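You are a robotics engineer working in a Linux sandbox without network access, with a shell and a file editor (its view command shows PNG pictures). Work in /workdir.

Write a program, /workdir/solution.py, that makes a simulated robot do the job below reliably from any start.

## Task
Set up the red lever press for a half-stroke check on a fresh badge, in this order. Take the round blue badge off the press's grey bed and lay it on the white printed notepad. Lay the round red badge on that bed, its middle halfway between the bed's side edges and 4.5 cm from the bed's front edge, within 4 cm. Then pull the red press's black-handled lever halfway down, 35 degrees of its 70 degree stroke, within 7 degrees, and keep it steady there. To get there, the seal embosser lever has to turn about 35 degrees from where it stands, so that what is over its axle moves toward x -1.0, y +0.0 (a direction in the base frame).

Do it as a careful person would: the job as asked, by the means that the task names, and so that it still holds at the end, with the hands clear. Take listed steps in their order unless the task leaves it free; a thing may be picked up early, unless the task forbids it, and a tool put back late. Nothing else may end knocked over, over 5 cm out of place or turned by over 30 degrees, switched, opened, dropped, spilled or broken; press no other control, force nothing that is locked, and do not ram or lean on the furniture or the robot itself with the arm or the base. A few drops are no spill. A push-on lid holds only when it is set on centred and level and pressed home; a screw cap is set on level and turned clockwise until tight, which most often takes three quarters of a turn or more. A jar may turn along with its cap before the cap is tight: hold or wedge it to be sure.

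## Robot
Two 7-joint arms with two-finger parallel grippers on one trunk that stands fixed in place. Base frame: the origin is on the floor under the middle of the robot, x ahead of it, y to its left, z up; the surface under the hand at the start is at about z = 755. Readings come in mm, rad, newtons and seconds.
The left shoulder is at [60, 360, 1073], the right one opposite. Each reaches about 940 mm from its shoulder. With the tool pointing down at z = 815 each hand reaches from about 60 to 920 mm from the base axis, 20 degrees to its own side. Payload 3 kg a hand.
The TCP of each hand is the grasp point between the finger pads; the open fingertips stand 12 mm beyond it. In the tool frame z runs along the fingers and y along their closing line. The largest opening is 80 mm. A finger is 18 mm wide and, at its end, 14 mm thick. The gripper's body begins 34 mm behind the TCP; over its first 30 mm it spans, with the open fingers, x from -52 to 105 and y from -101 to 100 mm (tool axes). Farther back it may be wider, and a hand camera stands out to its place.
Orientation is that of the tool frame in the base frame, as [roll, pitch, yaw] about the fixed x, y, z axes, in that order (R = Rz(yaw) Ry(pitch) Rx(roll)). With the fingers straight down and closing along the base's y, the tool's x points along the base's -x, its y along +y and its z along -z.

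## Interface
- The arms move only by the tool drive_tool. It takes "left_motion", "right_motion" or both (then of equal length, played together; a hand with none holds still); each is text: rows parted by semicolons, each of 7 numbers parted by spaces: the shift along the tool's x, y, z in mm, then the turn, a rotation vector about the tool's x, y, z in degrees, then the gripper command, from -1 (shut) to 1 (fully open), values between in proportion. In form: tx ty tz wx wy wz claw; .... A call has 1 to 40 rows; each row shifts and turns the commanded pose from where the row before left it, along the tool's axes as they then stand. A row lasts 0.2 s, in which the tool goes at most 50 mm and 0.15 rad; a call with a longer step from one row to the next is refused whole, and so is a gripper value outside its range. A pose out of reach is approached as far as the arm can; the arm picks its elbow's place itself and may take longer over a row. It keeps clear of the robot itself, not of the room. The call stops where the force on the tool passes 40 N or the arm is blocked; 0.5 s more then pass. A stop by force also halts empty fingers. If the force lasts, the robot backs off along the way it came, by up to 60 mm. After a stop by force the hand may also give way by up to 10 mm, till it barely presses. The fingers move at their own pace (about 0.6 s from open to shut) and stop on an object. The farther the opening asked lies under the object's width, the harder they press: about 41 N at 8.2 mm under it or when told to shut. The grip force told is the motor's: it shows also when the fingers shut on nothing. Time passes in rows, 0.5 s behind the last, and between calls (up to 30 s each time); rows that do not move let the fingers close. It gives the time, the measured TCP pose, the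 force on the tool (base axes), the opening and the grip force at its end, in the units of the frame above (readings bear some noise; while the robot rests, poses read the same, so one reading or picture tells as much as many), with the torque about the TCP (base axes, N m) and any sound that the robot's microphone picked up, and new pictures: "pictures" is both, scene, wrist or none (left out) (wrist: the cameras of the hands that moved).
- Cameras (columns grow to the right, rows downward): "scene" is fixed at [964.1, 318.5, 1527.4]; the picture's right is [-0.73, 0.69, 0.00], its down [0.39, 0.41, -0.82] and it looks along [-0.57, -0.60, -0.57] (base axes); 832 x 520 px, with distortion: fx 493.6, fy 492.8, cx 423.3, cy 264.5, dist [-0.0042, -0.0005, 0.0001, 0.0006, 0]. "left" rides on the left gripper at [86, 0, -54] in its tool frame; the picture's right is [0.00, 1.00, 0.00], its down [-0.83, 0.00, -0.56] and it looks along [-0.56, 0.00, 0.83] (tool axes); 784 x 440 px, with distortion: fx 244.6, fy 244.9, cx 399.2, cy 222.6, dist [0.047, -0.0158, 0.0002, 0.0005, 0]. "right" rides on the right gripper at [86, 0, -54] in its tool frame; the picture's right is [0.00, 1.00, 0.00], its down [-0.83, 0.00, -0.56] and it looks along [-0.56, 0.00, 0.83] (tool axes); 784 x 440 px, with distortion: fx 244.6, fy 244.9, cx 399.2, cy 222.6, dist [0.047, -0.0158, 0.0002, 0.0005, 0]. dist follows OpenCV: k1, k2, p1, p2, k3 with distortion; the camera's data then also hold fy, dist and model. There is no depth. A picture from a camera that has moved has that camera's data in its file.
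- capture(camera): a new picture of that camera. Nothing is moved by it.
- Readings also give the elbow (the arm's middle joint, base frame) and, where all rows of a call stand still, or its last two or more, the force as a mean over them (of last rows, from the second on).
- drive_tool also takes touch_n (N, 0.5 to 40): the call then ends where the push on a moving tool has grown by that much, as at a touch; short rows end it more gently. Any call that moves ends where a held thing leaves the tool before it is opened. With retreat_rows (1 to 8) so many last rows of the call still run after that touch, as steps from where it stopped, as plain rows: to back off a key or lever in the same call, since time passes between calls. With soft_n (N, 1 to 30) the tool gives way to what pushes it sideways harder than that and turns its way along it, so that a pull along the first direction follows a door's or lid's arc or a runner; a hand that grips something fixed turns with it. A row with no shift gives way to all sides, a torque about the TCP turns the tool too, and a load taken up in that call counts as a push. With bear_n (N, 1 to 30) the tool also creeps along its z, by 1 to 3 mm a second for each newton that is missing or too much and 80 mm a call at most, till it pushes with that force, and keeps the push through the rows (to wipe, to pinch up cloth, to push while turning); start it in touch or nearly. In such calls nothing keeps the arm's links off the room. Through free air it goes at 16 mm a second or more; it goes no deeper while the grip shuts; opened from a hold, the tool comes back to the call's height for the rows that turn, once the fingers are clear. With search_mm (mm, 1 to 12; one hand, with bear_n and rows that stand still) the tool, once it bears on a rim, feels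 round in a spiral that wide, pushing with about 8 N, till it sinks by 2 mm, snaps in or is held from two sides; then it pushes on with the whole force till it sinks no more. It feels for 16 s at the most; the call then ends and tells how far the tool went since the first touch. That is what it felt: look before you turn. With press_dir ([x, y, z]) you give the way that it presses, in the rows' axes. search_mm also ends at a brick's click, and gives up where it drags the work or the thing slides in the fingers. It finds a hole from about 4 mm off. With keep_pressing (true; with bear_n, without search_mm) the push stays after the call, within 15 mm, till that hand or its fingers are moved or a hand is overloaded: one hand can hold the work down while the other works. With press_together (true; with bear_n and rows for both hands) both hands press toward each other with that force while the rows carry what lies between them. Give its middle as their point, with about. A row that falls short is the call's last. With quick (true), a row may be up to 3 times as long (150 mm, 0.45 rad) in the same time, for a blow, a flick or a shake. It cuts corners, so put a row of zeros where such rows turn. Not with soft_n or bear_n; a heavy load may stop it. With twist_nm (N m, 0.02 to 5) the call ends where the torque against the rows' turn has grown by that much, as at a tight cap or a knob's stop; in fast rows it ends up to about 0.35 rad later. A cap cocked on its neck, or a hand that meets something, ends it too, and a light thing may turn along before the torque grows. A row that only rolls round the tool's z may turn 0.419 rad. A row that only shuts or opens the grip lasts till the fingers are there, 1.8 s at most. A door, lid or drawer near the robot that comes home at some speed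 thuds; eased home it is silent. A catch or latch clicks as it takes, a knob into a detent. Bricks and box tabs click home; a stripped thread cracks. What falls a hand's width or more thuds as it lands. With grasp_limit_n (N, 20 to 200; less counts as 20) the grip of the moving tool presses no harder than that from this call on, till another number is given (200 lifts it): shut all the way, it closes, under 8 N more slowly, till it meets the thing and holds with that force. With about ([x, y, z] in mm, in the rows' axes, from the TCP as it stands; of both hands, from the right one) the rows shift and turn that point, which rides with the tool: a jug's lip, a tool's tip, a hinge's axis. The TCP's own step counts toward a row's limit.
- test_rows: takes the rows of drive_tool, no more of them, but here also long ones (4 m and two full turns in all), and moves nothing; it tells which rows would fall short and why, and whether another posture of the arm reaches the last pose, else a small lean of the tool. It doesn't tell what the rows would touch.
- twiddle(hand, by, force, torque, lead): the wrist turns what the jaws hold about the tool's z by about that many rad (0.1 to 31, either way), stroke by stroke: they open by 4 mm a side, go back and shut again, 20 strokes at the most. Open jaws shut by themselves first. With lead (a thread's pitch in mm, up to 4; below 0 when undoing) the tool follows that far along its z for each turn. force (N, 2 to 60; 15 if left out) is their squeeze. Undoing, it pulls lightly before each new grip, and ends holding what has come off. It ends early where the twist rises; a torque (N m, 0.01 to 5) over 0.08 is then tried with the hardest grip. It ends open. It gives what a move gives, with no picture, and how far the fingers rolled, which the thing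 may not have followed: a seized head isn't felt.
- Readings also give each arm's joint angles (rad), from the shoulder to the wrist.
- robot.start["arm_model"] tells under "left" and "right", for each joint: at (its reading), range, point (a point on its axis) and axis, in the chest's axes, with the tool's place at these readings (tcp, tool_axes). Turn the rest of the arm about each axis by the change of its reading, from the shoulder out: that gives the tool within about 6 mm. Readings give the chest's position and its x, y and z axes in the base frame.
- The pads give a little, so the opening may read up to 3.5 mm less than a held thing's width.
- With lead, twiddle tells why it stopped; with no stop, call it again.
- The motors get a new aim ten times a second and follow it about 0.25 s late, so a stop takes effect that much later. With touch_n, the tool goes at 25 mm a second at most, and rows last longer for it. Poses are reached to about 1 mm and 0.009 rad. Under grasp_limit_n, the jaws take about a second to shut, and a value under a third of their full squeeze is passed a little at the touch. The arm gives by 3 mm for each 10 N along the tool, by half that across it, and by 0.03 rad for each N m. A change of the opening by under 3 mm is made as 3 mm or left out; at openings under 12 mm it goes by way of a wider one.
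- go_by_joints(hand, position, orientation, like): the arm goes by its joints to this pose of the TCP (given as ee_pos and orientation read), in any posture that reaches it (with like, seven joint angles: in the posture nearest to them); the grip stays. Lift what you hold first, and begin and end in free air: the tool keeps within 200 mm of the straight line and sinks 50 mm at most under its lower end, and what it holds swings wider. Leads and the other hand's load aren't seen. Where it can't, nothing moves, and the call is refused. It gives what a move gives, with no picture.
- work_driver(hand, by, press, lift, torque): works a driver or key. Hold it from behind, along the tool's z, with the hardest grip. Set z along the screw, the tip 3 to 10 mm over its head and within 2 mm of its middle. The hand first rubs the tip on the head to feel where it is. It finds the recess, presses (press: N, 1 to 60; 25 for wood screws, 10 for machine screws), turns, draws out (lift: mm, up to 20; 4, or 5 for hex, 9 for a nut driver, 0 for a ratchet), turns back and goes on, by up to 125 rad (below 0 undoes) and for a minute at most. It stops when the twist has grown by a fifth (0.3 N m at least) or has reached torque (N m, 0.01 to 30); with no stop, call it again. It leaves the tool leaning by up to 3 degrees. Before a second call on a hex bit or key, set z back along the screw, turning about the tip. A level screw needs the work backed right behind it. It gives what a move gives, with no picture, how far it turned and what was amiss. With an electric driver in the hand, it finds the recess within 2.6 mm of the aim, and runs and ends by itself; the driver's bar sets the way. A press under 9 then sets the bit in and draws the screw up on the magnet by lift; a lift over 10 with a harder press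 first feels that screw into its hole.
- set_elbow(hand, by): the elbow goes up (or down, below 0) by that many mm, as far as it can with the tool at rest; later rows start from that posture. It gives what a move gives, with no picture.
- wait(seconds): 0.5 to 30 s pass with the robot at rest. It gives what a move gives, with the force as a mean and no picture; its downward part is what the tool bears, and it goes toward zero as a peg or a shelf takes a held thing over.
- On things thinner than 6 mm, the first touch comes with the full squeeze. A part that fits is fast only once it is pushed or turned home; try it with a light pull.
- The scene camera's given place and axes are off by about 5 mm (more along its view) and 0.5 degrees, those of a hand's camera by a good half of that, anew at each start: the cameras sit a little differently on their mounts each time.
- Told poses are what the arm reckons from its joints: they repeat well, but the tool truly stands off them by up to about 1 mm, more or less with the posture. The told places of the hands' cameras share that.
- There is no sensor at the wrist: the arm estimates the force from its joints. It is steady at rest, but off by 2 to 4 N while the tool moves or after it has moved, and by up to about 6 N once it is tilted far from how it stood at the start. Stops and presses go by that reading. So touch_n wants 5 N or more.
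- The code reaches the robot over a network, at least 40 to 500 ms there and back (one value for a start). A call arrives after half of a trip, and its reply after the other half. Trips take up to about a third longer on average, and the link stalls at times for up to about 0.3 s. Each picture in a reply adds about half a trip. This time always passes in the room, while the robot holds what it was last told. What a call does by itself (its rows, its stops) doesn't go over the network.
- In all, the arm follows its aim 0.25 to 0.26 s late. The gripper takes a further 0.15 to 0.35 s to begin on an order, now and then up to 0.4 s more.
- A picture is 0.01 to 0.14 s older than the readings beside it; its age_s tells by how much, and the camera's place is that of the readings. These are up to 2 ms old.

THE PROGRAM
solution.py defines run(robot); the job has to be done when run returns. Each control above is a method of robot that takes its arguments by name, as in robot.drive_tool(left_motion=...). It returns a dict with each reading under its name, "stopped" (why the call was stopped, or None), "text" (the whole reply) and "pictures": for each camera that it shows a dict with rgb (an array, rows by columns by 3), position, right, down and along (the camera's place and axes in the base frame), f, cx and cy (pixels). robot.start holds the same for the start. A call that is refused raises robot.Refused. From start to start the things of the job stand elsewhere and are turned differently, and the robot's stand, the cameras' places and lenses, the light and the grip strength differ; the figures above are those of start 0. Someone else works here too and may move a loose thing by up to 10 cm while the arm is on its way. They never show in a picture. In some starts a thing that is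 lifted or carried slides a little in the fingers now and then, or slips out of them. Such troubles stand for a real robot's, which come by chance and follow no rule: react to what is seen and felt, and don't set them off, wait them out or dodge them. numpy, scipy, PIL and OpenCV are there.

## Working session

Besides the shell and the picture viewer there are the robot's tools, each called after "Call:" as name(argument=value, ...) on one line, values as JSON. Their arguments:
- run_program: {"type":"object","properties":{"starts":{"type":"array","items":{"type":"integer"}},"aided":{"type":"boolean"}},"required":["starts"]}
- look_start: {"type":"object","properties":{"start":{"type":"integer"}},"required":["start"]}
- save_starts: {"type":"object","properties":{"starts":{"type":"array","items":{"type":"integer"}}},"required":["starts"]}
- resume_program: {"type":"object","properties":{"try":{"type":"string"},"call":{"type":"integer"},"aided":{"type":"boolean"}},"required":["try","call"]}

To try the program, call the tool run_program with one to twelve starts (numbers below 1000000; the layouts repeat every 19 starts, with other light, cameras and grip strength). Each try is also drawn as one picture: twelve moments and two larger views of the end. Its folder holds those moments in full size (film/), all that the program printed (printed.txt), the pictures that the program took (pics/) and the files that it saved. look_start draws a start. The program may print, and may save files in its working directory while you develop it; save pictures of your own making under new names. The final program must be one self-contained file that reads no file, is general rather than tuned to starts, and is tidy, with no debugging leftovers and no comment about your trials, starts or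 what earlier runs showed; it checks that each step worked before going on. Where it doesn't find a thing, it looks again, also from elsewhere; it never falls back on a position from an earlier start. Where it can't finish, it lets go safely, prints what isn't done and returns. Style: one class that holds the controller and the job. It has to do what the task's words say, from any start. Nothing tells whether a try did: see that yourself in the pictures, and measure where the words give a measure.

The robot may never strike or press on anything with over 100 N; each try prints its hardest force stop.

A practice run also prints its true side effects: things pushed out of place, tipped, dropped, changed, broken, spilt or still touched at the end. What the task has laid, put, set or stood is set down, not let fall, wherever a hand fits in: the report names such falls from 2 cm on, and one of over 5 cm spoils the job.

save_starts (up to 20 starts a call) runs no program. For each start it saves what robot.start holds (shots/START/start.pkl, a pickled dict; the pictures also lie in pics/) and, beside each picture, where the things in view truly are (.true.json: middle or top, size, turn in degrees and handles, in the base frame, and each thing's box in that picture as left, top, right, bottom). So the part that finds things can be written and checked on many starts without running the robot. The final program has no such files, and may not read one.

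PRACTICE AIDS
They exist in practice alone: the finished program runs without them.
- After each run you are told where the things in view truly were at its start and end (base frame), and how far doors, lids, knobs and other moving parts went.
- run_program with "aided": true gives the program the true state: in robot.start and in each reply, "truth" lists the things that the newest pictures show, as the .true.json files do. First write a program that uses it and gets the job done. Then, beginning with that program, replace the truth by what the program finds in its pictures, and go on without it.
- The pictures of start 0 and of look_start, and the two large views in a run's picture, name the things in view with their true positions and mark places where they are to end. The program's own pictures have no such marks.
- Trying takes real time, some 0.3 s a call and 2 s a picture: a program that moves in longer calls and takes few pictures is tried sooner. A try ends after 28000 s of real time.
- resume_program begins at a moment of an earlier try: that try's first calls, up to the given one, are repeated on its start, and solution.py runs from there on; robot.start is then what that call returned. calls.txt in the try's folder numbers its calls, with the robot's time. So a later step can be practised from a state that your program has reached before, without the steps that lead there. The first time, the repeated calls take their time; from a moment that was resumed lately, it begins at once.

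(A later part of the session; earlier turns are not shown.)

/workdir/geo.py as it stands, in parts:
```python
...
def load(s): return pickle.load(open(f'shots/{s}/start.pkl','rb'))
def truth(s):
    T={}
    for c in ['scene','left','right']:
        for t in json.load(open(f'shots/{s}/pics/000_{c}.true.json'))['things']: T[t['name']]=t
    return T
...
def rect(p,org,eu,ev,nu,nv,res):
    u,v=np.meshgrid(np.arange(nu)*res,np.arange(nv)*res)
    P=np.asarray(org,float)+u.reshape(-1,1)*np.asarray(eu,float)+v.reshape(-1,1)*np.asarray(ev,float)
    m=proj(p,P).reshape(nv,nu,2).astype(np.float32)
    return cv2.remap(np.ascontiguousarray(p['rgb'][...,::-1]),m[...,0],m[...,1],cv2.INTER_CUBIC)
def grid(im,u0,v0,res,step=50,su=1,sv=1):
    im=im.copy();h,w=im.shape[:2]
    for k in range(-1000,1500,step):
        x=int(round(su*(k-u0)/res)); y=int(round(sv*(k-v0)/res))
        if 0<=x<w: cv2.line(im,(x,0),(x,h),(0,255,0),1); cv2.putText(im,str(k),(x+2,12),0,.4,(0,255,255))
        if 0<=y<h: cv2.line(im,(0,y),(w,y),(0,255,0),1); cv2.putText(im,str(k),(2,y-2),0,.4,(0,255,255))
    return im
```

View /workdir/v/a.png

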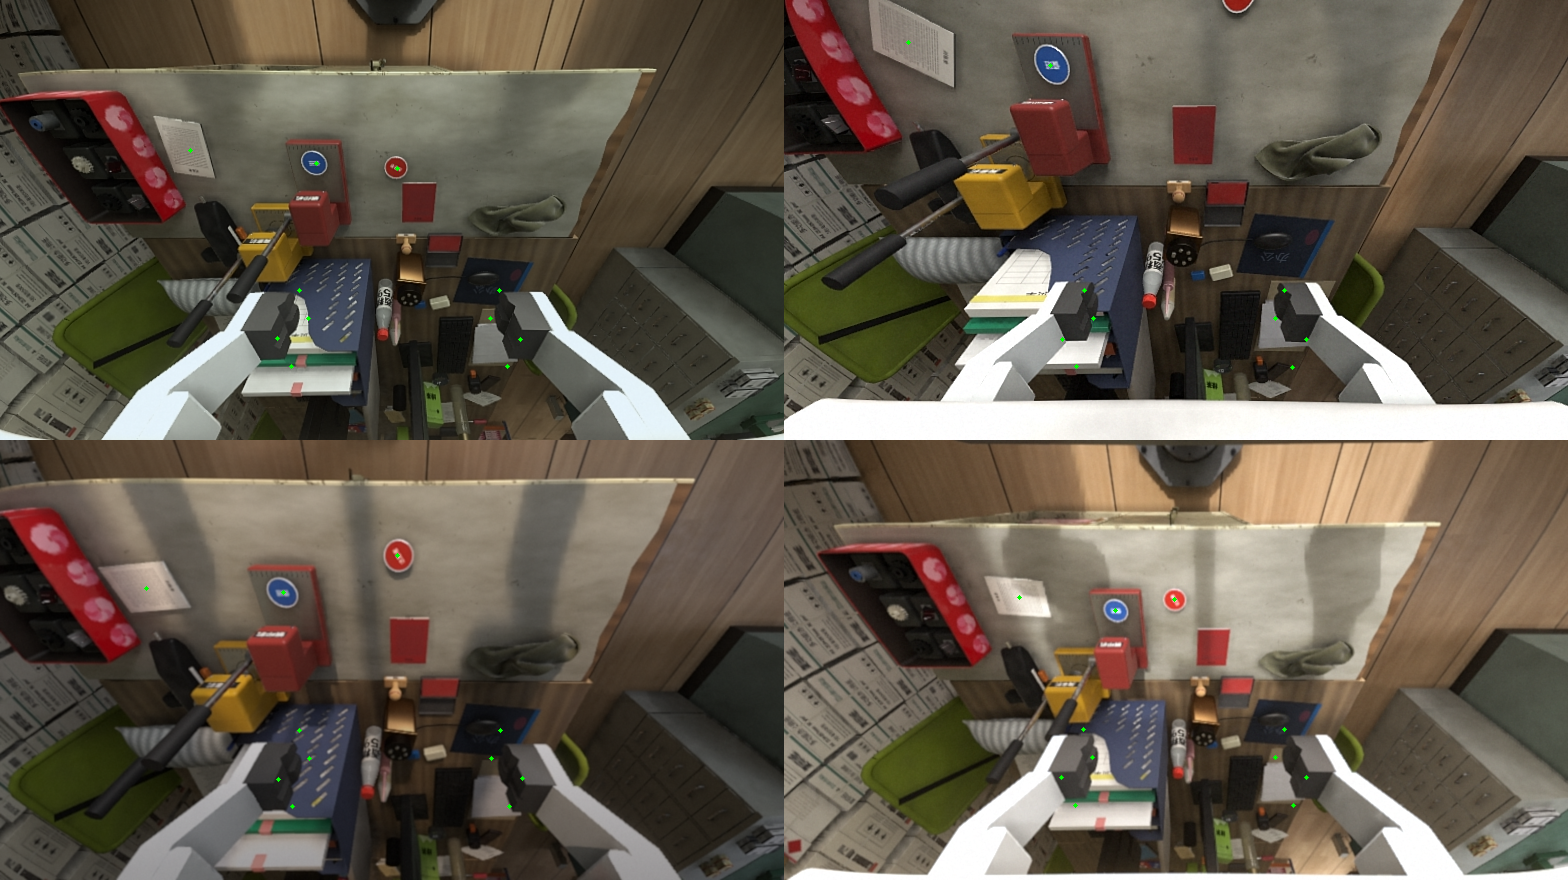

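```bash
cd /workdir; cat > solution.py <<'EOF'
import numpy as np
from scipy.spatial.transform import Rotation as Rot

DOWN = np.diag([-1.0, 1.0, -1.0])
def att(yaw=0., lean=0.):
    return Rot.from_euler('z', yaw, degrees=True).as_matrix() @ Rot.from_euler('y', -lean, degrees=True).as_matrix() @ DOWN

class Job:
    def __init__(s, robot):
        s.r = robot; s.last = robot.start; s.claw = {'left': 1., 'right': 1.}
        s.T = {}; s.note(robot.start)
    def note(s, rep):
        s.last = dict(s.last, **rep)
        tr = rep.get('truth')
        if tr:
            if isinstance(tr, dict):
                print(type(tr), list(tr)); tr = tr.get('things', [])
            for t in tr: s.T[t['name']] = t
    def pose(s, h):
        return np.array(s.last[h+'_ee_pos'], float), Rot.from_euler('xyz', s.last[h+'_orientation']).as_matrix()
    def rows(s, h, poses, claw):
        p, R = s.pose(h); out = []
        for q, Q in poses:
            out.append(' '.join('%.3f' % v for v in [*(R.T @ (q-p)), *Rot.from_matrix(R.T @ Q).as_rotvec(degrees=True), claw]))
            p, R = q, Q
        return ';'.join(out)
    def drive(s, h, poses, tag='', **kw):
        rep = s.r.drive_tool(**{h+'_motion': s.rows(h, poses, s.claw[h])}, **kw); s.note(rep)
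        p, R = s.pose(h)
        print(tag, h, 't', rep['clock'], 'err', np.round(p-poses[-1][0], 1), 'rot', np.round(Rot.from_matrix(R @ poses[-1][1].T).as_rotvec(degrees=True), 1), 'F', rep[h+'_force'], 'w', rep[h+'_gripper_width'], rep[h+'_finger_force'], rep['stopped'], 'q', rep[h+'_joint angles'])
        return rep
    def move(s, h, q, Q=None, step=40., tag='', **kw):
        p, R = s.pose(h); Q = R if Q is None else Q; q = np.array(q, float)
        w = Rot.from_matrix(R.T @ Q).as_rotvec()
        n = int(max(1, np.ceil(np.linalg.norm(q-p)/step), np.ceil(np.linalg.norm(w)/.13)))
        return s.drive(h, [(p+(q-p)*k/n, R @ Rot.from_rotvec(w*k/n).as_matrix()) for k in range(1, n+1)], tag, **kw)
    def grip(s, h, c, **kw):
        s.claw[h] = c
        return s.drive(h, [s.pose(h)], 'grip', **kw)
    def pick(s, h, c, z, R):
        tip = R @ [0, 0, 12.]
        p = np.array([c[0]-tip[0], c[1]-tip[1], z + 14])
        s.move(h, p + [-60, 0, 120], R, tag='look', pictures='wrist')
        s.move(h, p + [-20, 0, 40], R, tag='look', pictures='wrist')
        s.move(h, p + [0, 0, 10], R, step=15, pictures='both')
        rep = s.move(h, p + [0, 0, -6], R, step=1.5, touch_n=6, tag='touch'); print(rep['text'])
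        print('touch z', s.pose(h)[0][2]-z)
        s.move(h, p + [0, 0, 1.0], R)
        print(s.grip(h, -1)['text'])
        s.move(h, p + [0, 0, 15], R, step=8, pictures='both')
    def place(s, h, c, z, R, carry):
        tip = R @ [0, 0, 12.]
        p = np.array([c[0]-tip[0], c[1]-tip[1], z + 15])
        s.move(h, [p[0], p[1], carry], R, step=25, pictures='wrist')
        s.move(h, p+[0, 0, 8], R, step=15)
        s.move(h, p+[0, 0, -6], R, step=1.5, touch_n=6, tag='set')
        print('set z', s.pose(h)[0][2]-z)
        s.move(h, p, R)
        s.grip(h, 1)
        s.move(h, p+[-15, 0, 40], R, step=20)
        s.move(h, p+[-60, 0, 120], R, pictures='both')
    def run(s):
        T = s.T; R = att(0, 15)
        s.move('left', [400, 250, 1200], att())
        bed = np.array(T['seal embosser bed']['top'])
        s.move('right', bed+[-200, 0, 400], R, pictures='wrist')
        s.pick('right', T['blue badge blank']['centre'], 795, R)
        s.place('right', T['pad of statements']['centre'], 761, R, 825)
        s.move('right', [350, -480, 1100], att())
        s.pick('left', T['red badge blank']['centre'], 755, R)
        s.move('left', s.pose('left')[0]+[0, 0, 41], R)
        s.move('left', [bed[0]-90, s.pose('left')[0][1], 825], R, step=25)
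        s.move('left', [bed[0]-90, bed[1], 825], R, step=25, pictures='wrist')
        s.place('left', bed+[-42, 0, 0], 795, R, 825)
        s.move('left', [400, 250, 1100], att())
        pv = np.array(T['seal embosser lever']['pivot'])
        R0 = att(0, 15)
        s.move('right', pv+[-150, 0, 330], R0, pictures='both')
        s.move('right', pv+[-30, 0, 290], R0, pictures='both')
        s.move('right', pv+[0, 0, 230], R0, step=15, touch_n=10, pictures='both')
        s.grip('right', -1)
        p0, R0 = s.pose('right')
        def at(a):
            M = Rot.from_euler('y', -a, degrees=True).as_matrix()
            return pv + M @ (p0-pv), M @ R0
        for a in range(0, 35, 7):
            s.drive('right', [at(a+k) for k in range(1, 8)] + [at(a+7)]*3, 'pull %d' % (a+7))
        print(s.r.wait(seconds=2)['text'])
        s.drive('right', [at(35)], pictures='both'); print(T['seal embosser lever'])
        s.grip('right', 1, pictures='both'); print(T['seal embosser lever'])
        print(s.r.wait(seconds=2)['text'])
        s.drive('right', [at(35)], pictures='both'); print(T['seal embosser lever'])

def run(robot):
    Job(robot).run()
EOF
```

```text
(no output)
```

Call:
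run_program(starts=[1], aided=true)

```text
start 1: the program ran to its end; ended at 93 s after 49 calls; force stops 0; side effects: none; picture: runs/002_start1/film.png
truly, at the start (base frame, mm): blue badge blank middle [546.0, -200.0, 799.0], turned -90.0 degrees; pad of statements middle [449.0, -428.0, 758.0], turned 117.0 degrees; red badge blank middle [393.0, 44.0, 759.0], turned -126.0 degrees; seal embosser bed top [591.0, -200.0, 795.0], turned -90.0 degrees; seal embosser lever middle [650.0, -254.0, 1010.0], turned to 0.0 degrees (shut 0.0, open 70.0); badge press lever middle [770.0, -404.0, 1013.0], turned to 0.0 degrees (shut 0.0, open 70.0)
truly, at the end (base frame, mm): blue badge blank middle [449.0, -428.0, 765.0], turned -90.0 degrees; pad of statements middle [449.0, -428.0, 758.0], turned 117.0 degrees; red badge blank middle [549.0, -199.0, 799.0], turned -126.0 degrees; seal embosser bed top [591.0, -200.0, 795.0], turned -90.0 degrees; seal embosser lever middle [578.0, -254.0, 987.0], turned to 35.2 degrees (shut 0.0, open 70.0); seal embosser ram middle [630.0, -200.0, 822.0], slid to 14.1 (shut -1.0, open 31.0); seal embosser middle [620.0, -200.0, 838.0], turned -90.0 degrees; badge press lever middle [770.0, -404.0, 1013.0], turned to 0.0 degrees (shut 0.0, open 70.0); badge press ram middle [750.0, -340.0, 840.0], slid to -1.0 (shut -1.0, open 31.0); badge press middle [770.0, -340.0, 839.0], turned -90.0 degrees; pad of order forms middle [925.0, -233.0, 909.0], turned -90.0 degrees
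truly, parts that move: seal embosser lever turns from 0 (shut) to 70 (open) degrees: 0 at the start, 0 to 35.2 on the way, 35.2 at the end; badge press lever turns from 0 (shut) to 70 (open) degrees: 0 at the start, 0 to 0 on the way, 0 at the end; seal embosser ram slides from -1 (shut) to 31 (open) mm: -1 at the start, -1 to 14.1 on the way, 14.1 at the end; cream cabinet top drawer key turns from 0 (shut) to 90 (open) degrees: -0 at the start, -0 to -0 on the way, -0 at the end; badge press ram slides from -1 (shut) to 31 (open) mm: -1 at the start, -1 to -1 on the way, -1 at the end; cream cabinet top drawer slides from 0 (shut) to 285 (open) mm: 0 at the start, 0 to 0 on the way, 0 at the end
2]
left_gripper_width: 79.9
left_finger_force: 0.1
left_joint angles: [0.042, -0.646, 0.243, 2.587, 0.155, 1.185, 0.175]
left_elbow: [-66.9, 345.0, 1374.0]
right_ee_pos: [518.5, -254.2, 1071.6]
right_orientation: [3.141, 0.873, -3.137]
right_force: [0.9, -1.6, 2.7]
right_mean force: [1.12, -1.61, 3.23]
right_wrist_torque: [0.09, 0.08, 0.34]
right_gripper_width: 24.8
right_finger_force: 42.3
right_joint angles: [-0.826, -0.953, 1.251, 2.676, 1.726, 0.407, -0.904]
right_elbow: [-47.1, -128.9, 1276.9]
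chest position: [-0.1, 0.0, 1073.1]
chest axes: [[1.0, 0.0, 0.0001], [0.0, 1.0, 0.0], [-0.0001, 0.0, 1.0]]
 right t 87.4 err [-0.5 -0.4 -0.1] rot [-0.1  0.1  0.2] F [1.3, -2.2, 3.2] w 24.8 42.1 None q [-0.826, -0.953, 1.251, 2.676, 1.726, 0.407, -0.904]
{'name': 'seal embosser lever', 'centre': [578.0, -254.0, 987.0], 'handles': [[535.0, -254.0, 1048.0]], 'moves': 'turns', 'axis': [0.0, -1.0, 0.0], 'pivot': [650.0, -254.0, 884.0], 'now': 35.2, 'shut_open': [0.0, 70.0]}
grip right t 89.2 err [ 0.9  0.4 -0.4] rot [ 0.   0.1 -0.2] F [2.3, -2.0, 0.5] w 79.9 0.0 None q [-0.829, -0.951, 1.255, 2.672, 1.726, 0.405, -0.901]
{'name': 'seal embosser lever', 'centre': [578.0, -254.0, 987.0], 'handles': [[535.0, -254.0, 1048.0]], 'moves': 'turns', 'axis': [0.0, -1.0, 0.0], 'pivot': [650.0, -254.0, 884.0], 'now': 35.2, 'shut_open': [0.0, 70.0]}
clock: 92.0
left_ee_pos: [399.4, 248.8, 1100.1]
left_orientation: [3.141, 0.005, 3.139]
left_force: [2.3, 2.3, 1.9]
left_mean force: [2.35, 2.46, 1.73]
left_wrist_torque: [-0.09, 0.15, -0.32]
left_gripper_width: 79.9
left_finger_force: 0.0
left_joint angles: [0.042, -0.646, 0.243, 2.587, 0.155, 1.185, 0.175]
left_elbow: [-66.9, 345.0, 1374.0]
right_ee_pos: [519.4, -253.8, 1071.2]
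right_orientation: [3.14, 0.872, -3.14]
right_force: [2.4, -2.0, 0.4]
right_mean force: [2.35, -1.98, 0.49]
right_wrist_torque: [0.22, 0.29, 0.12]
right_gripper_width: 79.9
right_finger_force: 0.1
right_joint angles: [-0.829, -0.951, 1.255, 2.672, 1.726, 0.405, -0.901]
right_elbow: [-46.2, -128.1, 1277.7]
chest position: [0.0, 0.0, 1073.1]
chest axes: [[1.0, 0.0, 0.0], [0.0, 1.0, 0.0], [0.0, 0.0, 1.0]]
 right t 92.8 err [0.3 0.1 0.3] rot [-0.   0.2  0. ] F [2.1, -1.2, 0.6] w 79.9 0.0 None q [-0.827, -0.951, 1.253, 2.672, 1.719, 0.405, -0.897]
{'name': 'seal embosser lever', 'centre': [578.0, -254.0, 987.0], 'handles': [[535.0, -254.0, 1048.0]], 'moves': 'turns', 'axis': [0.0, -1.0, 0.0], 'pivot': [650.0, -254.0, 884.0], 'now': 35.2, 'shut_open': [0.0, 70.0]}
```

```bash
cd /workdir; grep -E "^(look|touch|set|grip|pull| )" runs/002_start1/printed.txt | cut -c1-190; ls runs/002_start1 runs/002_start1/pics | head -80
```

```text
 left t 2.0 err [ 0.  -0.3  0.1] rot [-0.1  0.  -0.1] F [-0.8, -1.0, 2.7] w 79.9 0.1 None q [0.459, -0.644, -0.108, 2.342, -0.063, 1.44, 0.377]
 right t 4.1 err [-0.4  0.2  0.1] rot [ 0.  -0.2 -0.1] F [2.0, -1.3, -0.3] w 79.9 0.0 None q [0.143, -0.799, 0.274, 2.505, 0.11, 1.169, 0.333]
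look right t 6.4 err [-1.2  0.6  0.4] rot [-0.1  0.1  0. ] F [2.9, 0.0, -0.2] w 79.9 0.1 None q [-0.079, -0.119, 0.454, 2.707, -0.154, 0.304, 0.52]
look right t 7.7 err [ 0.4  0.4 -0.1] rot [-0.1 -0.   0. ] F [0.6, -1.1, 0.8] w 79.9 0.0 None q [-0.08, 0.244, 0.316, 2.524, -0.805, 0.185, 0.998]
 right t 9.0 err [-0.6 -0.4 -0.1] rot [-0.1 -0.  -0.1] F [2.8, -1.3, 0.8] w 79.9 0.0 None q [-0.009, 0.367, 0.216, 2.429, -0.929, 0.159, 1.093]
touch right t 11.9 err [-0.1 -0.6  5.6] rot [0.1 0.2 0.2] F [3.2, -2.3, 0.6] w 79.9 0.2 stopped in row 11 (right hand): the force on the tool changed by as much as was asked; the commanded p
touch z 13.600000000000023
 right t 12.8 err [ 0.8  0.3 -0.4] rot [0.2 0.1 0.1] F [3.8, -2.4, 0.0] w 79.9 0.0 None q [0.012, 0.394, 0.19, 2.414, -0.958, 0.141, 1.114]
grip right t 14.6 err [-0.2  0.   0.1] rot [ 0.  -0.2 -0.1] F [2.3, -2.0, -1.0] w 55.9 42.1 None q [0.023, 0.394, 0.18, 2.416, -0.969, 0.136, 1.129]
 right t 15.7 err [-0.4 -0.6  0.3] rot [ 0.2 -0.1  0.1] F [3.2, -1.6, 0.1] w 55.9 41.7 None q [-0.023, 0.351, 0.232, 2.44, -0.901, 0.157, 1.063]
 right t 18.5 err [-0.2  1.4  1. ] rot [-0.2 -0.  -0.3] F [1.4, -0.4, 1.6] w 55.9 41.7 None q [-0.48, 0.176, 0.058, 2.779, -1.049, -0.108, 0.637]
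 right t 19.8 err [-0.2 -0.3  0.7] rot [ 0.  -0.  -0.1] F [3.8, -2.1, 1.5] w 55.9 41.8 None q [0.143, 0.398, -0.541, 2.728, -1.011, -0.34, 0.684]
set right t 22.1 err [-0.3 -0.6  5.7] rot [0.1 0.1 0.3] F [2.9, -1.1, 2.8] w 55.9 41.6 stopped in row 8 (right hand): the force on the tool changed by as much as was asked; the commanded pos
set z 14.700000000000045
 right t 22.9 err [ 0.6 -0.1  0. ] rot [ 0.1  0.1 -0.2] F [3.0, -1.2, 2.0] w 55.9 41.8 None q [0.166, 0.44, -0.55, 2.721, -0.969, -0.372, 0.665]
grip right t 24.2 err [-0.1  0.   0. ] rot [0. 0. 0.] F [3.0, -1.1, 2.0] w 79.9 0.1 None q [0.166, 0.44, -0.55, 2.721, -0.969, -0.372, 0.665]
 right t 25.4 err [-0.2  0.4  0.3] rot [-0.5 -0.1 -0.1] F [1.8, -0.9, -0.2] w 79.9 0.1 None q [0.061, 0.223, -0.497, 2.8, -1.103, -0.227, 0.707]
 right t 29.2 err [-1.   0.3 -0.2] rot [ 0.1 -0.6  0.4] F [3.1, 0.2, 1.1] w 79.9 0.0 None q [-0.962, -0.497, 1.037, 2.979, 1.269, 0.426, -1.11]
 right t 31.4 err [ 1.3 -1.4  0.5] rot [ 0.2  0.6 -0.4] F [1.8, -1.7, -0.4] w 79.9 0.1 None q [-1.145, -0.948, 0.607, 2.646, 0.485, 1.382, -0.857]
look left t 34.2 err [-0.2  0.2  0.2] rot [-0.  -0.1 -0.2] F [-0.1, -0.2, 1.6] w 79.9 0.1 None q [0.3, -0.079, 0.562, 2.758, -0.527, 0.318, 1.353]
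look left t 35.5 err [ 0.2  0.3 -1. ] rot [ 0.2 -0.1  0.4] F [-0.3, 0.1, 1.0] w 79.9 0.1 None q [0.335, 0.295, 0.358, 2.552, -1.213, 0.286, 1.845]
 left t 36.9 err [ 0.4 -0.2  0.8] rot [ 0.   0.4 -0.1] F [-1.3, 2.6, 2.4] w 79.9 0.1 None q [0.353, 0.414, 0.297, 2.463, -1.323, 0.272, 1.897]
touch left t 39.5 err [-0.6  0.   6.5] rot [-0.2 -0.2 -0.1] F [0.7, 0.0, 2.7] w 79.9 0.1 stopped in row 9 (left hand): the force on the tool changed by as much as was asked; the commanded po
touch z 14.5
 left t 40.4 err [-0.2 -0.1 -0.4] rot [ 0.2 -0.1 -0. ] F [0.8, 1.2, 1.5] w 79.9 0.0 None q [0.375, 0.443, 0.274, 2.443, -1.389, 0.274, 1.963]
grip left t 42.4 err [ 0.6 -0.1  0. ] rot [0. 0. 0.] F [-0.1, 1.4, 2.2] w 56.2 42.2 None q [0.375, 0.443, 0.272, 2.443, -1.389, 0.274, 1.963]
 left t 43.4 err [-0.4  0.2  0.8] rot [ 0.1  0.4 -0.1] F [-0.4, -1.4, -0.8] w 56.2 42.0 None q [0.347, 0.396, 0.304, 2.475, -1.297, 0.272, 1.874]
 left t 44.6 err [ 0.6  0.2 -1.1] rot [-0.1 -0.1 -0.1] F [1.1, 1.0, -0.5] w 56.2 41.7 None q [0.29, 0.264, 0.382, 2.545, -1.093, 0.288, 1.696]
 left t 46.3 err [-0.1 -0.3  0.5] rot [-0.1 -0.2 -0.1] F [-1.6, 2.1, 2.7] w 56.2 42.2 None q [0.192, 0.422, 0.37, 2.302, -0.949, 0.342, 1.401]
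 left t 49.0 err [-0.1 -0.1  0. ] rot [ 0.1 -0.   0.1] F [1.5, 1.6, 2.1] w 56.2 41.3 None q [0.557, 0.827, 0.447, 1.604, -0.813, 0.75, 1.45]
 left t 50.1 err [-0.2  0.5 -0.1] rot [-0.2  0.1  0. ] F [-0.3, -0.2, 1.6] w 56.2 41.9 None q [0.538, 0.899, 0.438, 1.475, -0.782, 0.778, 1.353]
 left t 51.0 err [ 0.1 -0.1  0.5] rot [-0.2  0.1  0. ] F [0.9, -0.4, 2.5] w 56.2 41.7 None q [0.545, 0.913, 0.431, 1.466, -0.787, 0.773, 1.356]
set left t 53.5 err [ 0.  -0.8  5.3] rot [ 0.1  0.1 -0. ] F [1.0, 1.4, 4.7] w 56.2 42.1 stopped in row 9 (left hand): the force on the tool changed by as much as was asked; the commanded pos
set z 14.299999999999955
 left t 54.3 err [0.5 0.8 0.5] rot [ 0.1  0.1 -0. ] F [0.0, -0.2, 1.0] w 56.2 41.5 None q [0.534, 0.934, 0.445, 1.457, -0.813, 0.778, 1.367]
grip left t 55.6 err [-0.1  0.   0. ] rot [0. 0. 0.] F [0.0, -0.2, 1.1] w 79.9 0.0 None q [0.534, 0.932, 0.445, 1.457, -0.813, 0.778, 1.367]
 left t 56.8 err [-0.4  0.1 -0.9] rot [-0. -0. -0.] F [0.3, -0.2, 1.2] w 79.9 0.0 None q [0.524, 0.834, 0.471, 1.532, -0.784, 0.805, 1.374]
 left t 58.2 err [-0.2 -0.3  0.4] rot [-0. -0. -0.] F [0.7, -1.5, 2.6] w 79.9 0.2 None q [0.504, 0.63, 0.539, 1.667, -0.698, 0.874, 1.379]
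 left t 61.6 err [-0.2 -1.2  0.5] rot [-0.2 -0.4 -0.2] F [2.1, -1.7, 1.7] w 79.9 0.1 None q [0.042, -0.646, 0.241, 2.587, 0.157, 1.183, 0.173]
 right t 63.9 err [ 0.1 -0.5  0.5] rot [-0.2  0.1  0.2] F [1.3, -1.2, -1.0] w 79.9 0.1 None q [-1.051, -0.974, 0.871, 2.21, 0.785, 1.421, -0.391]
 right t 65.5 err [0.2 0.9 0.6] rot [-0.  -0.1 -0.3] F [1.2, -1.2, 0.0] w 79.9 0.1 None q [-1.398, -0.766, 1.246, 1.967, 0.806, 1.25, -0.34]
 right t 69.0 err [ 0.4 -0.9 -1.1] rot [ 0.3 -0.1 -0. ] F [1.9, 0.1, 1.9] w 79.9 0.0 None q [-1.527, -0.759, 1.429, 1.981, 0.871, 1.124, -0.374]
grip right t 70.6 err [0.  1.1 0. ] rot [ 0.  -0.   0.1] F [1.1, 2.5, 1.3] w 24.8 41.6 None q [-1.525, -0.759, 1.429, 1.981, 0.871, 1.124, -0.374]
pull 7 right t 73.2 err [ 0.2 -0.1  0.1] rot [ 0.  -0.  -0.1] F [7.0, 1.6, -0.5] w 24.8 42.2 None q [-1.332, -0.794, 1.312, 2.166, 0.96, 0.969, -0.433]
pull 14 right t 75.9 err [-1.2 -0.3 -0.1] rot [-0.  -0.2  0.1] F [4.5, 2.6, -0.1] w 24.8 42.0 None q [-1.171, -0.855, 1.236, 2.332, 1.091, 0.831, -0.511]
pull 21 right t 78.5 err [0.2 0.  0.4] rot [-0.   0.   0.1] F [3.5, 0.1, 1.0] w 24.8 42.6 None q [-1.033, -0.89, 1.203, 2.471, 1.23, 0.682, -0.593]
pull 28 right t 81.2 err [-0.4 -0.1  0.2] rot [-0.1 -0.   0.1] F [2.2, 0.1, 2.5] w 24.8 41.4 None q [-0.913, -0.922, 1.208, 2.592, 1.431, 0.532, -0.714]
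pull 35 right t 83.9 err [-0.4 -0.4 -0. ] rot [-0.1  0.1  0. ] F [1.3, -1.8, 3.6] w 24.8 41.8 None q [-0.826, -0.953, 1.251, 2.676, 1.724, 0.407, -0.901]
 right t 87.4 err [-0.5 -0.4 -0.1] rot [-0.1  0.1  0.2] F [1.3, -2.2, 3.2] w 24.8 42.1 None q [-0.826, -0.953, 1.251, 2.676, 1.726, 0.407, -0.904]
grip right t 89.2 err [ 0.9  0.4 -0.4] rot [ 0.   0.1 -0.2] F [2.3, -2.0, 0.5] w 79.9 0.0 None q [-0.829, -0.951, 1.255, 2.672, 1.726, 0.405, -0.901]
 right t 92.8 err [0.3 0.1 0.3] rot [-0.   0.2  0. ] F [2.1, -1.2, 0.6] w 79.9 0.0 None q [-0.827, -0.951, 1.253, 2.672, 1.719, 0.405, -0.897]
runs/002_start1:
calls.txt
film
film.png
pics
printed.txt
solution.py

runs/002_start1/pics:
000_left.json
000_left.png
000_right.json
000_right.png
000_scene.json
000_scene.png
002_right.json
002_right.png
003_right.json
003_right.png
005_right.json
005_right.png
006_right.json
006_right.png
006_scene.json
006_scene.png
011_right.json
011_right.png
011_scene.json
011_scene.png
012_right.json
012_right.png
019_right.json
019_right.png
019_scene.json
019_scene.png
021_left.json
021_left.png
023_left.json
023_left.png
024_left.json
024_left.png
024_scene.json
024_scene.png
029_left.json
029_left.png
029_scene.json
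029_scene.png
032_left.json
032_left.png
034_left.json
034_left.png
041_left.json
041_left.png
041_scene.json
041_scene.png
043_right.json
043_right.png
043_scene.json
043_scene.png
044_right.json
044_right.png
044_scene.json
044_scene.png
045_right.json
045_right.png
045_scene.json
045_scene.png
056_right.json
056_right.png
056_scene.json
056_scene.png
057_right.json
057_right.png
057_scene.json
057_scene.png
059_right.json
059_right.png
059_scene.json
059_scene.png
```

View /workdir/runs/002_start1/film.png

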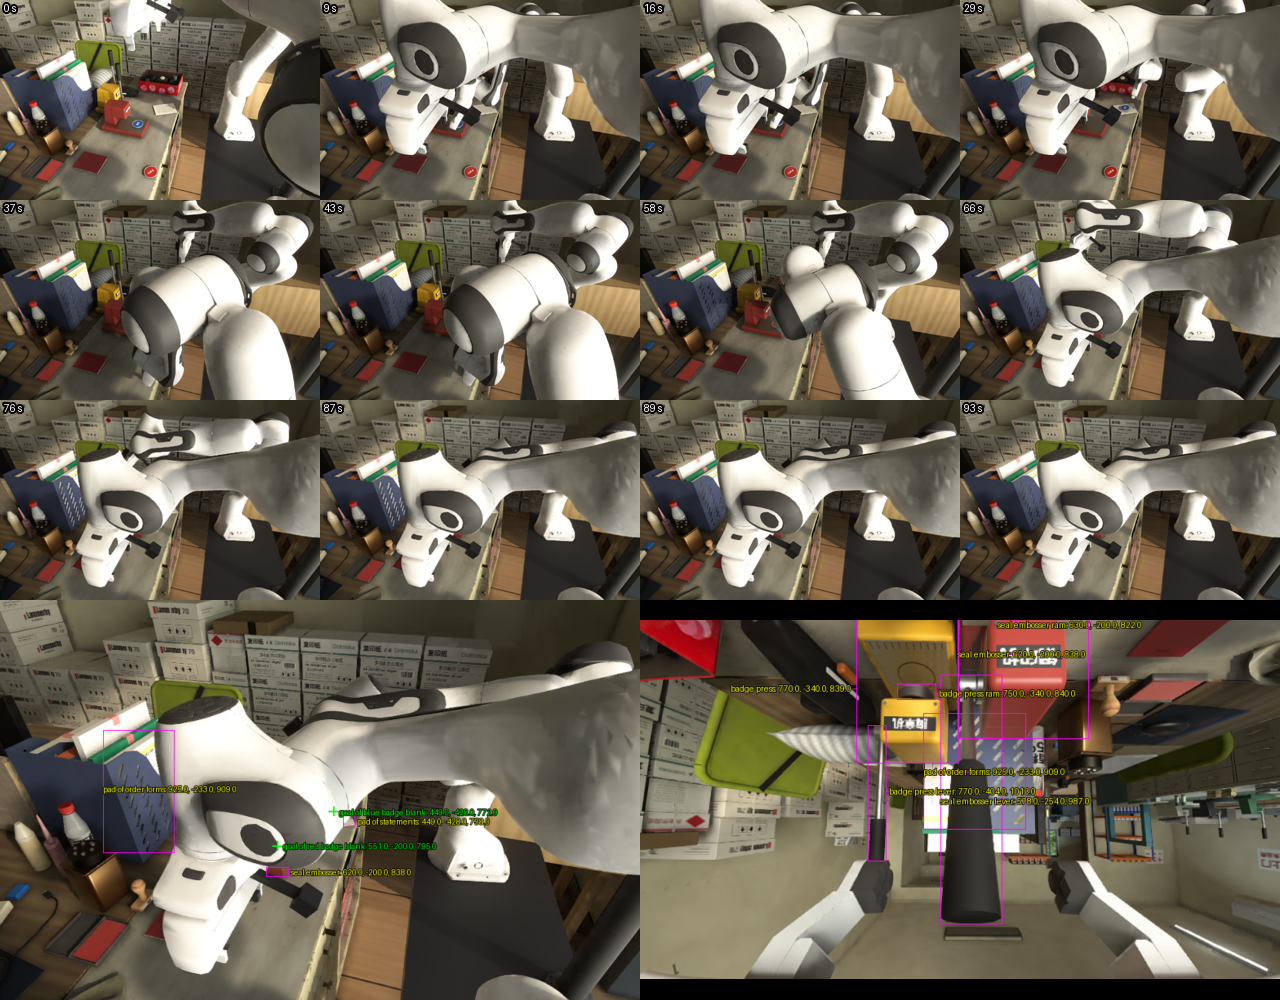

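```bash
cd /workdir; cat > mont.py <<'EOF'
import sys,cv2,numpy as np,glob,os
def mont(files,out,cols=3,w=560):
    ims=[]
    for f in files:
        im=cv2.imread(f); im=cv2.resize(im,(w,int(w*440/784)),interpolation=cv2.INTER_AREA)
        cv2.putText(im,'/'.join(f.split('/')[1::2])[:-4],(5,18),0,.55,(0,255,255),2); ims.append(im)
    while len(ims)%cols: ims.append(ims[0]*0)
    cv2.imwrite(out,np.vstack([np.hstack(ims[i:i+cols]) for i in range(0,len(ims),cols)]))
if __name__=='__main__':
    mont(sys.argv[1:],'v/m.png')
EOF
python3 mont.py runs/002_start1/pics/{002_right,003_right,005_right,006_right,011_right,012_right,019_right,021_left,029_left,032_left,034_left,041_left,043_right,044_right,045_right}.png
```

```text
(no output)
```

View /workdir/v/m.png

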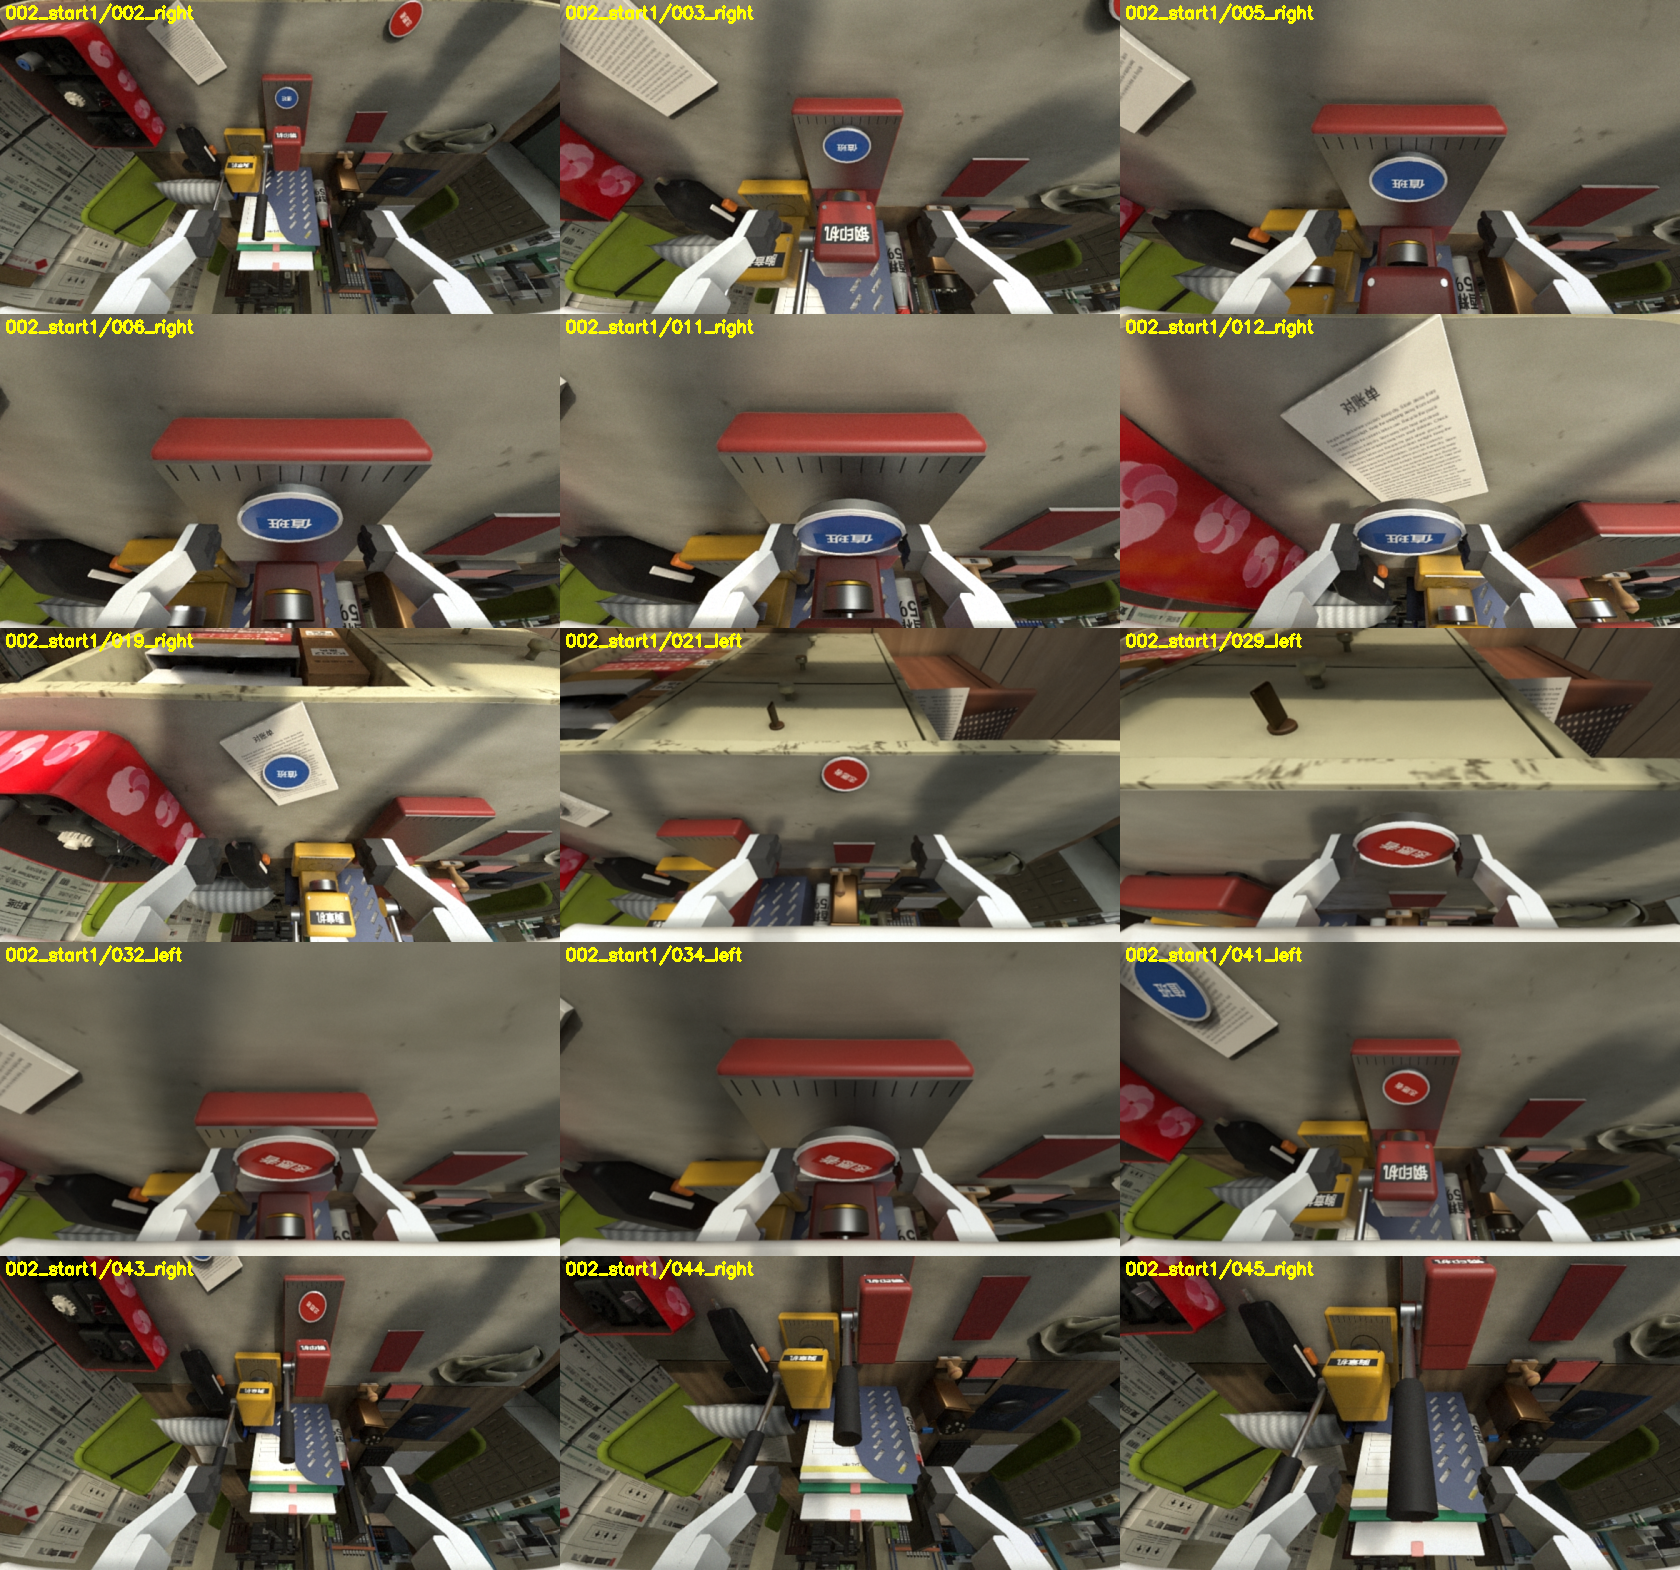

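```bash
cd /workdir; python3 -c "
from geo import *
ims=[]
for s in range(19):
    T=truth(s);b=np.array(T['seal embosser bed']['top']);b[2]=755
    for c in ['right','left']:
        p=load(s)['pictures'][c]
        if c=='right': a=rect(p,b+[400,600,0],[0,-1,0],[-1,0,0],1300,700,1.)
        else: l=rect(p,b+[400,600,0],[0,-1,0],[-1,0,0],1300,700,1.)
    a[:,:600]=l[:,:600];ims.append(a)
im=np.median(ims,0).astype(np.uint8)
im=cv2.convertScaleAbs(im,alpha=1.4)
im=grid(im,600,400,1.,100,-1,-1)
for s in range(19):
    T=truth(s);b=np.array(T['seal embosser bed']['top'])
    f=lambda P:(int(600-(P[1]-b[1])),int(400-(P[0]-b[0])))
    cv2.circle(im,f(T['red badge blank']['centre']),29,(0,0,255),1);cv2.putText(im,str(s),f(T['red badge blank']['centre']),0,.5,(0,0,255))
    cv2.circle(im,f(T['pad of statements']['centre']),4,(255,0,0),-1);cv2.putText(im,str(s),f(T['pad of statements']['centre']),0,.5,(255,0,0))
cv2.imwrite('v/a.png',im)
"
```

```text
(no output)
```

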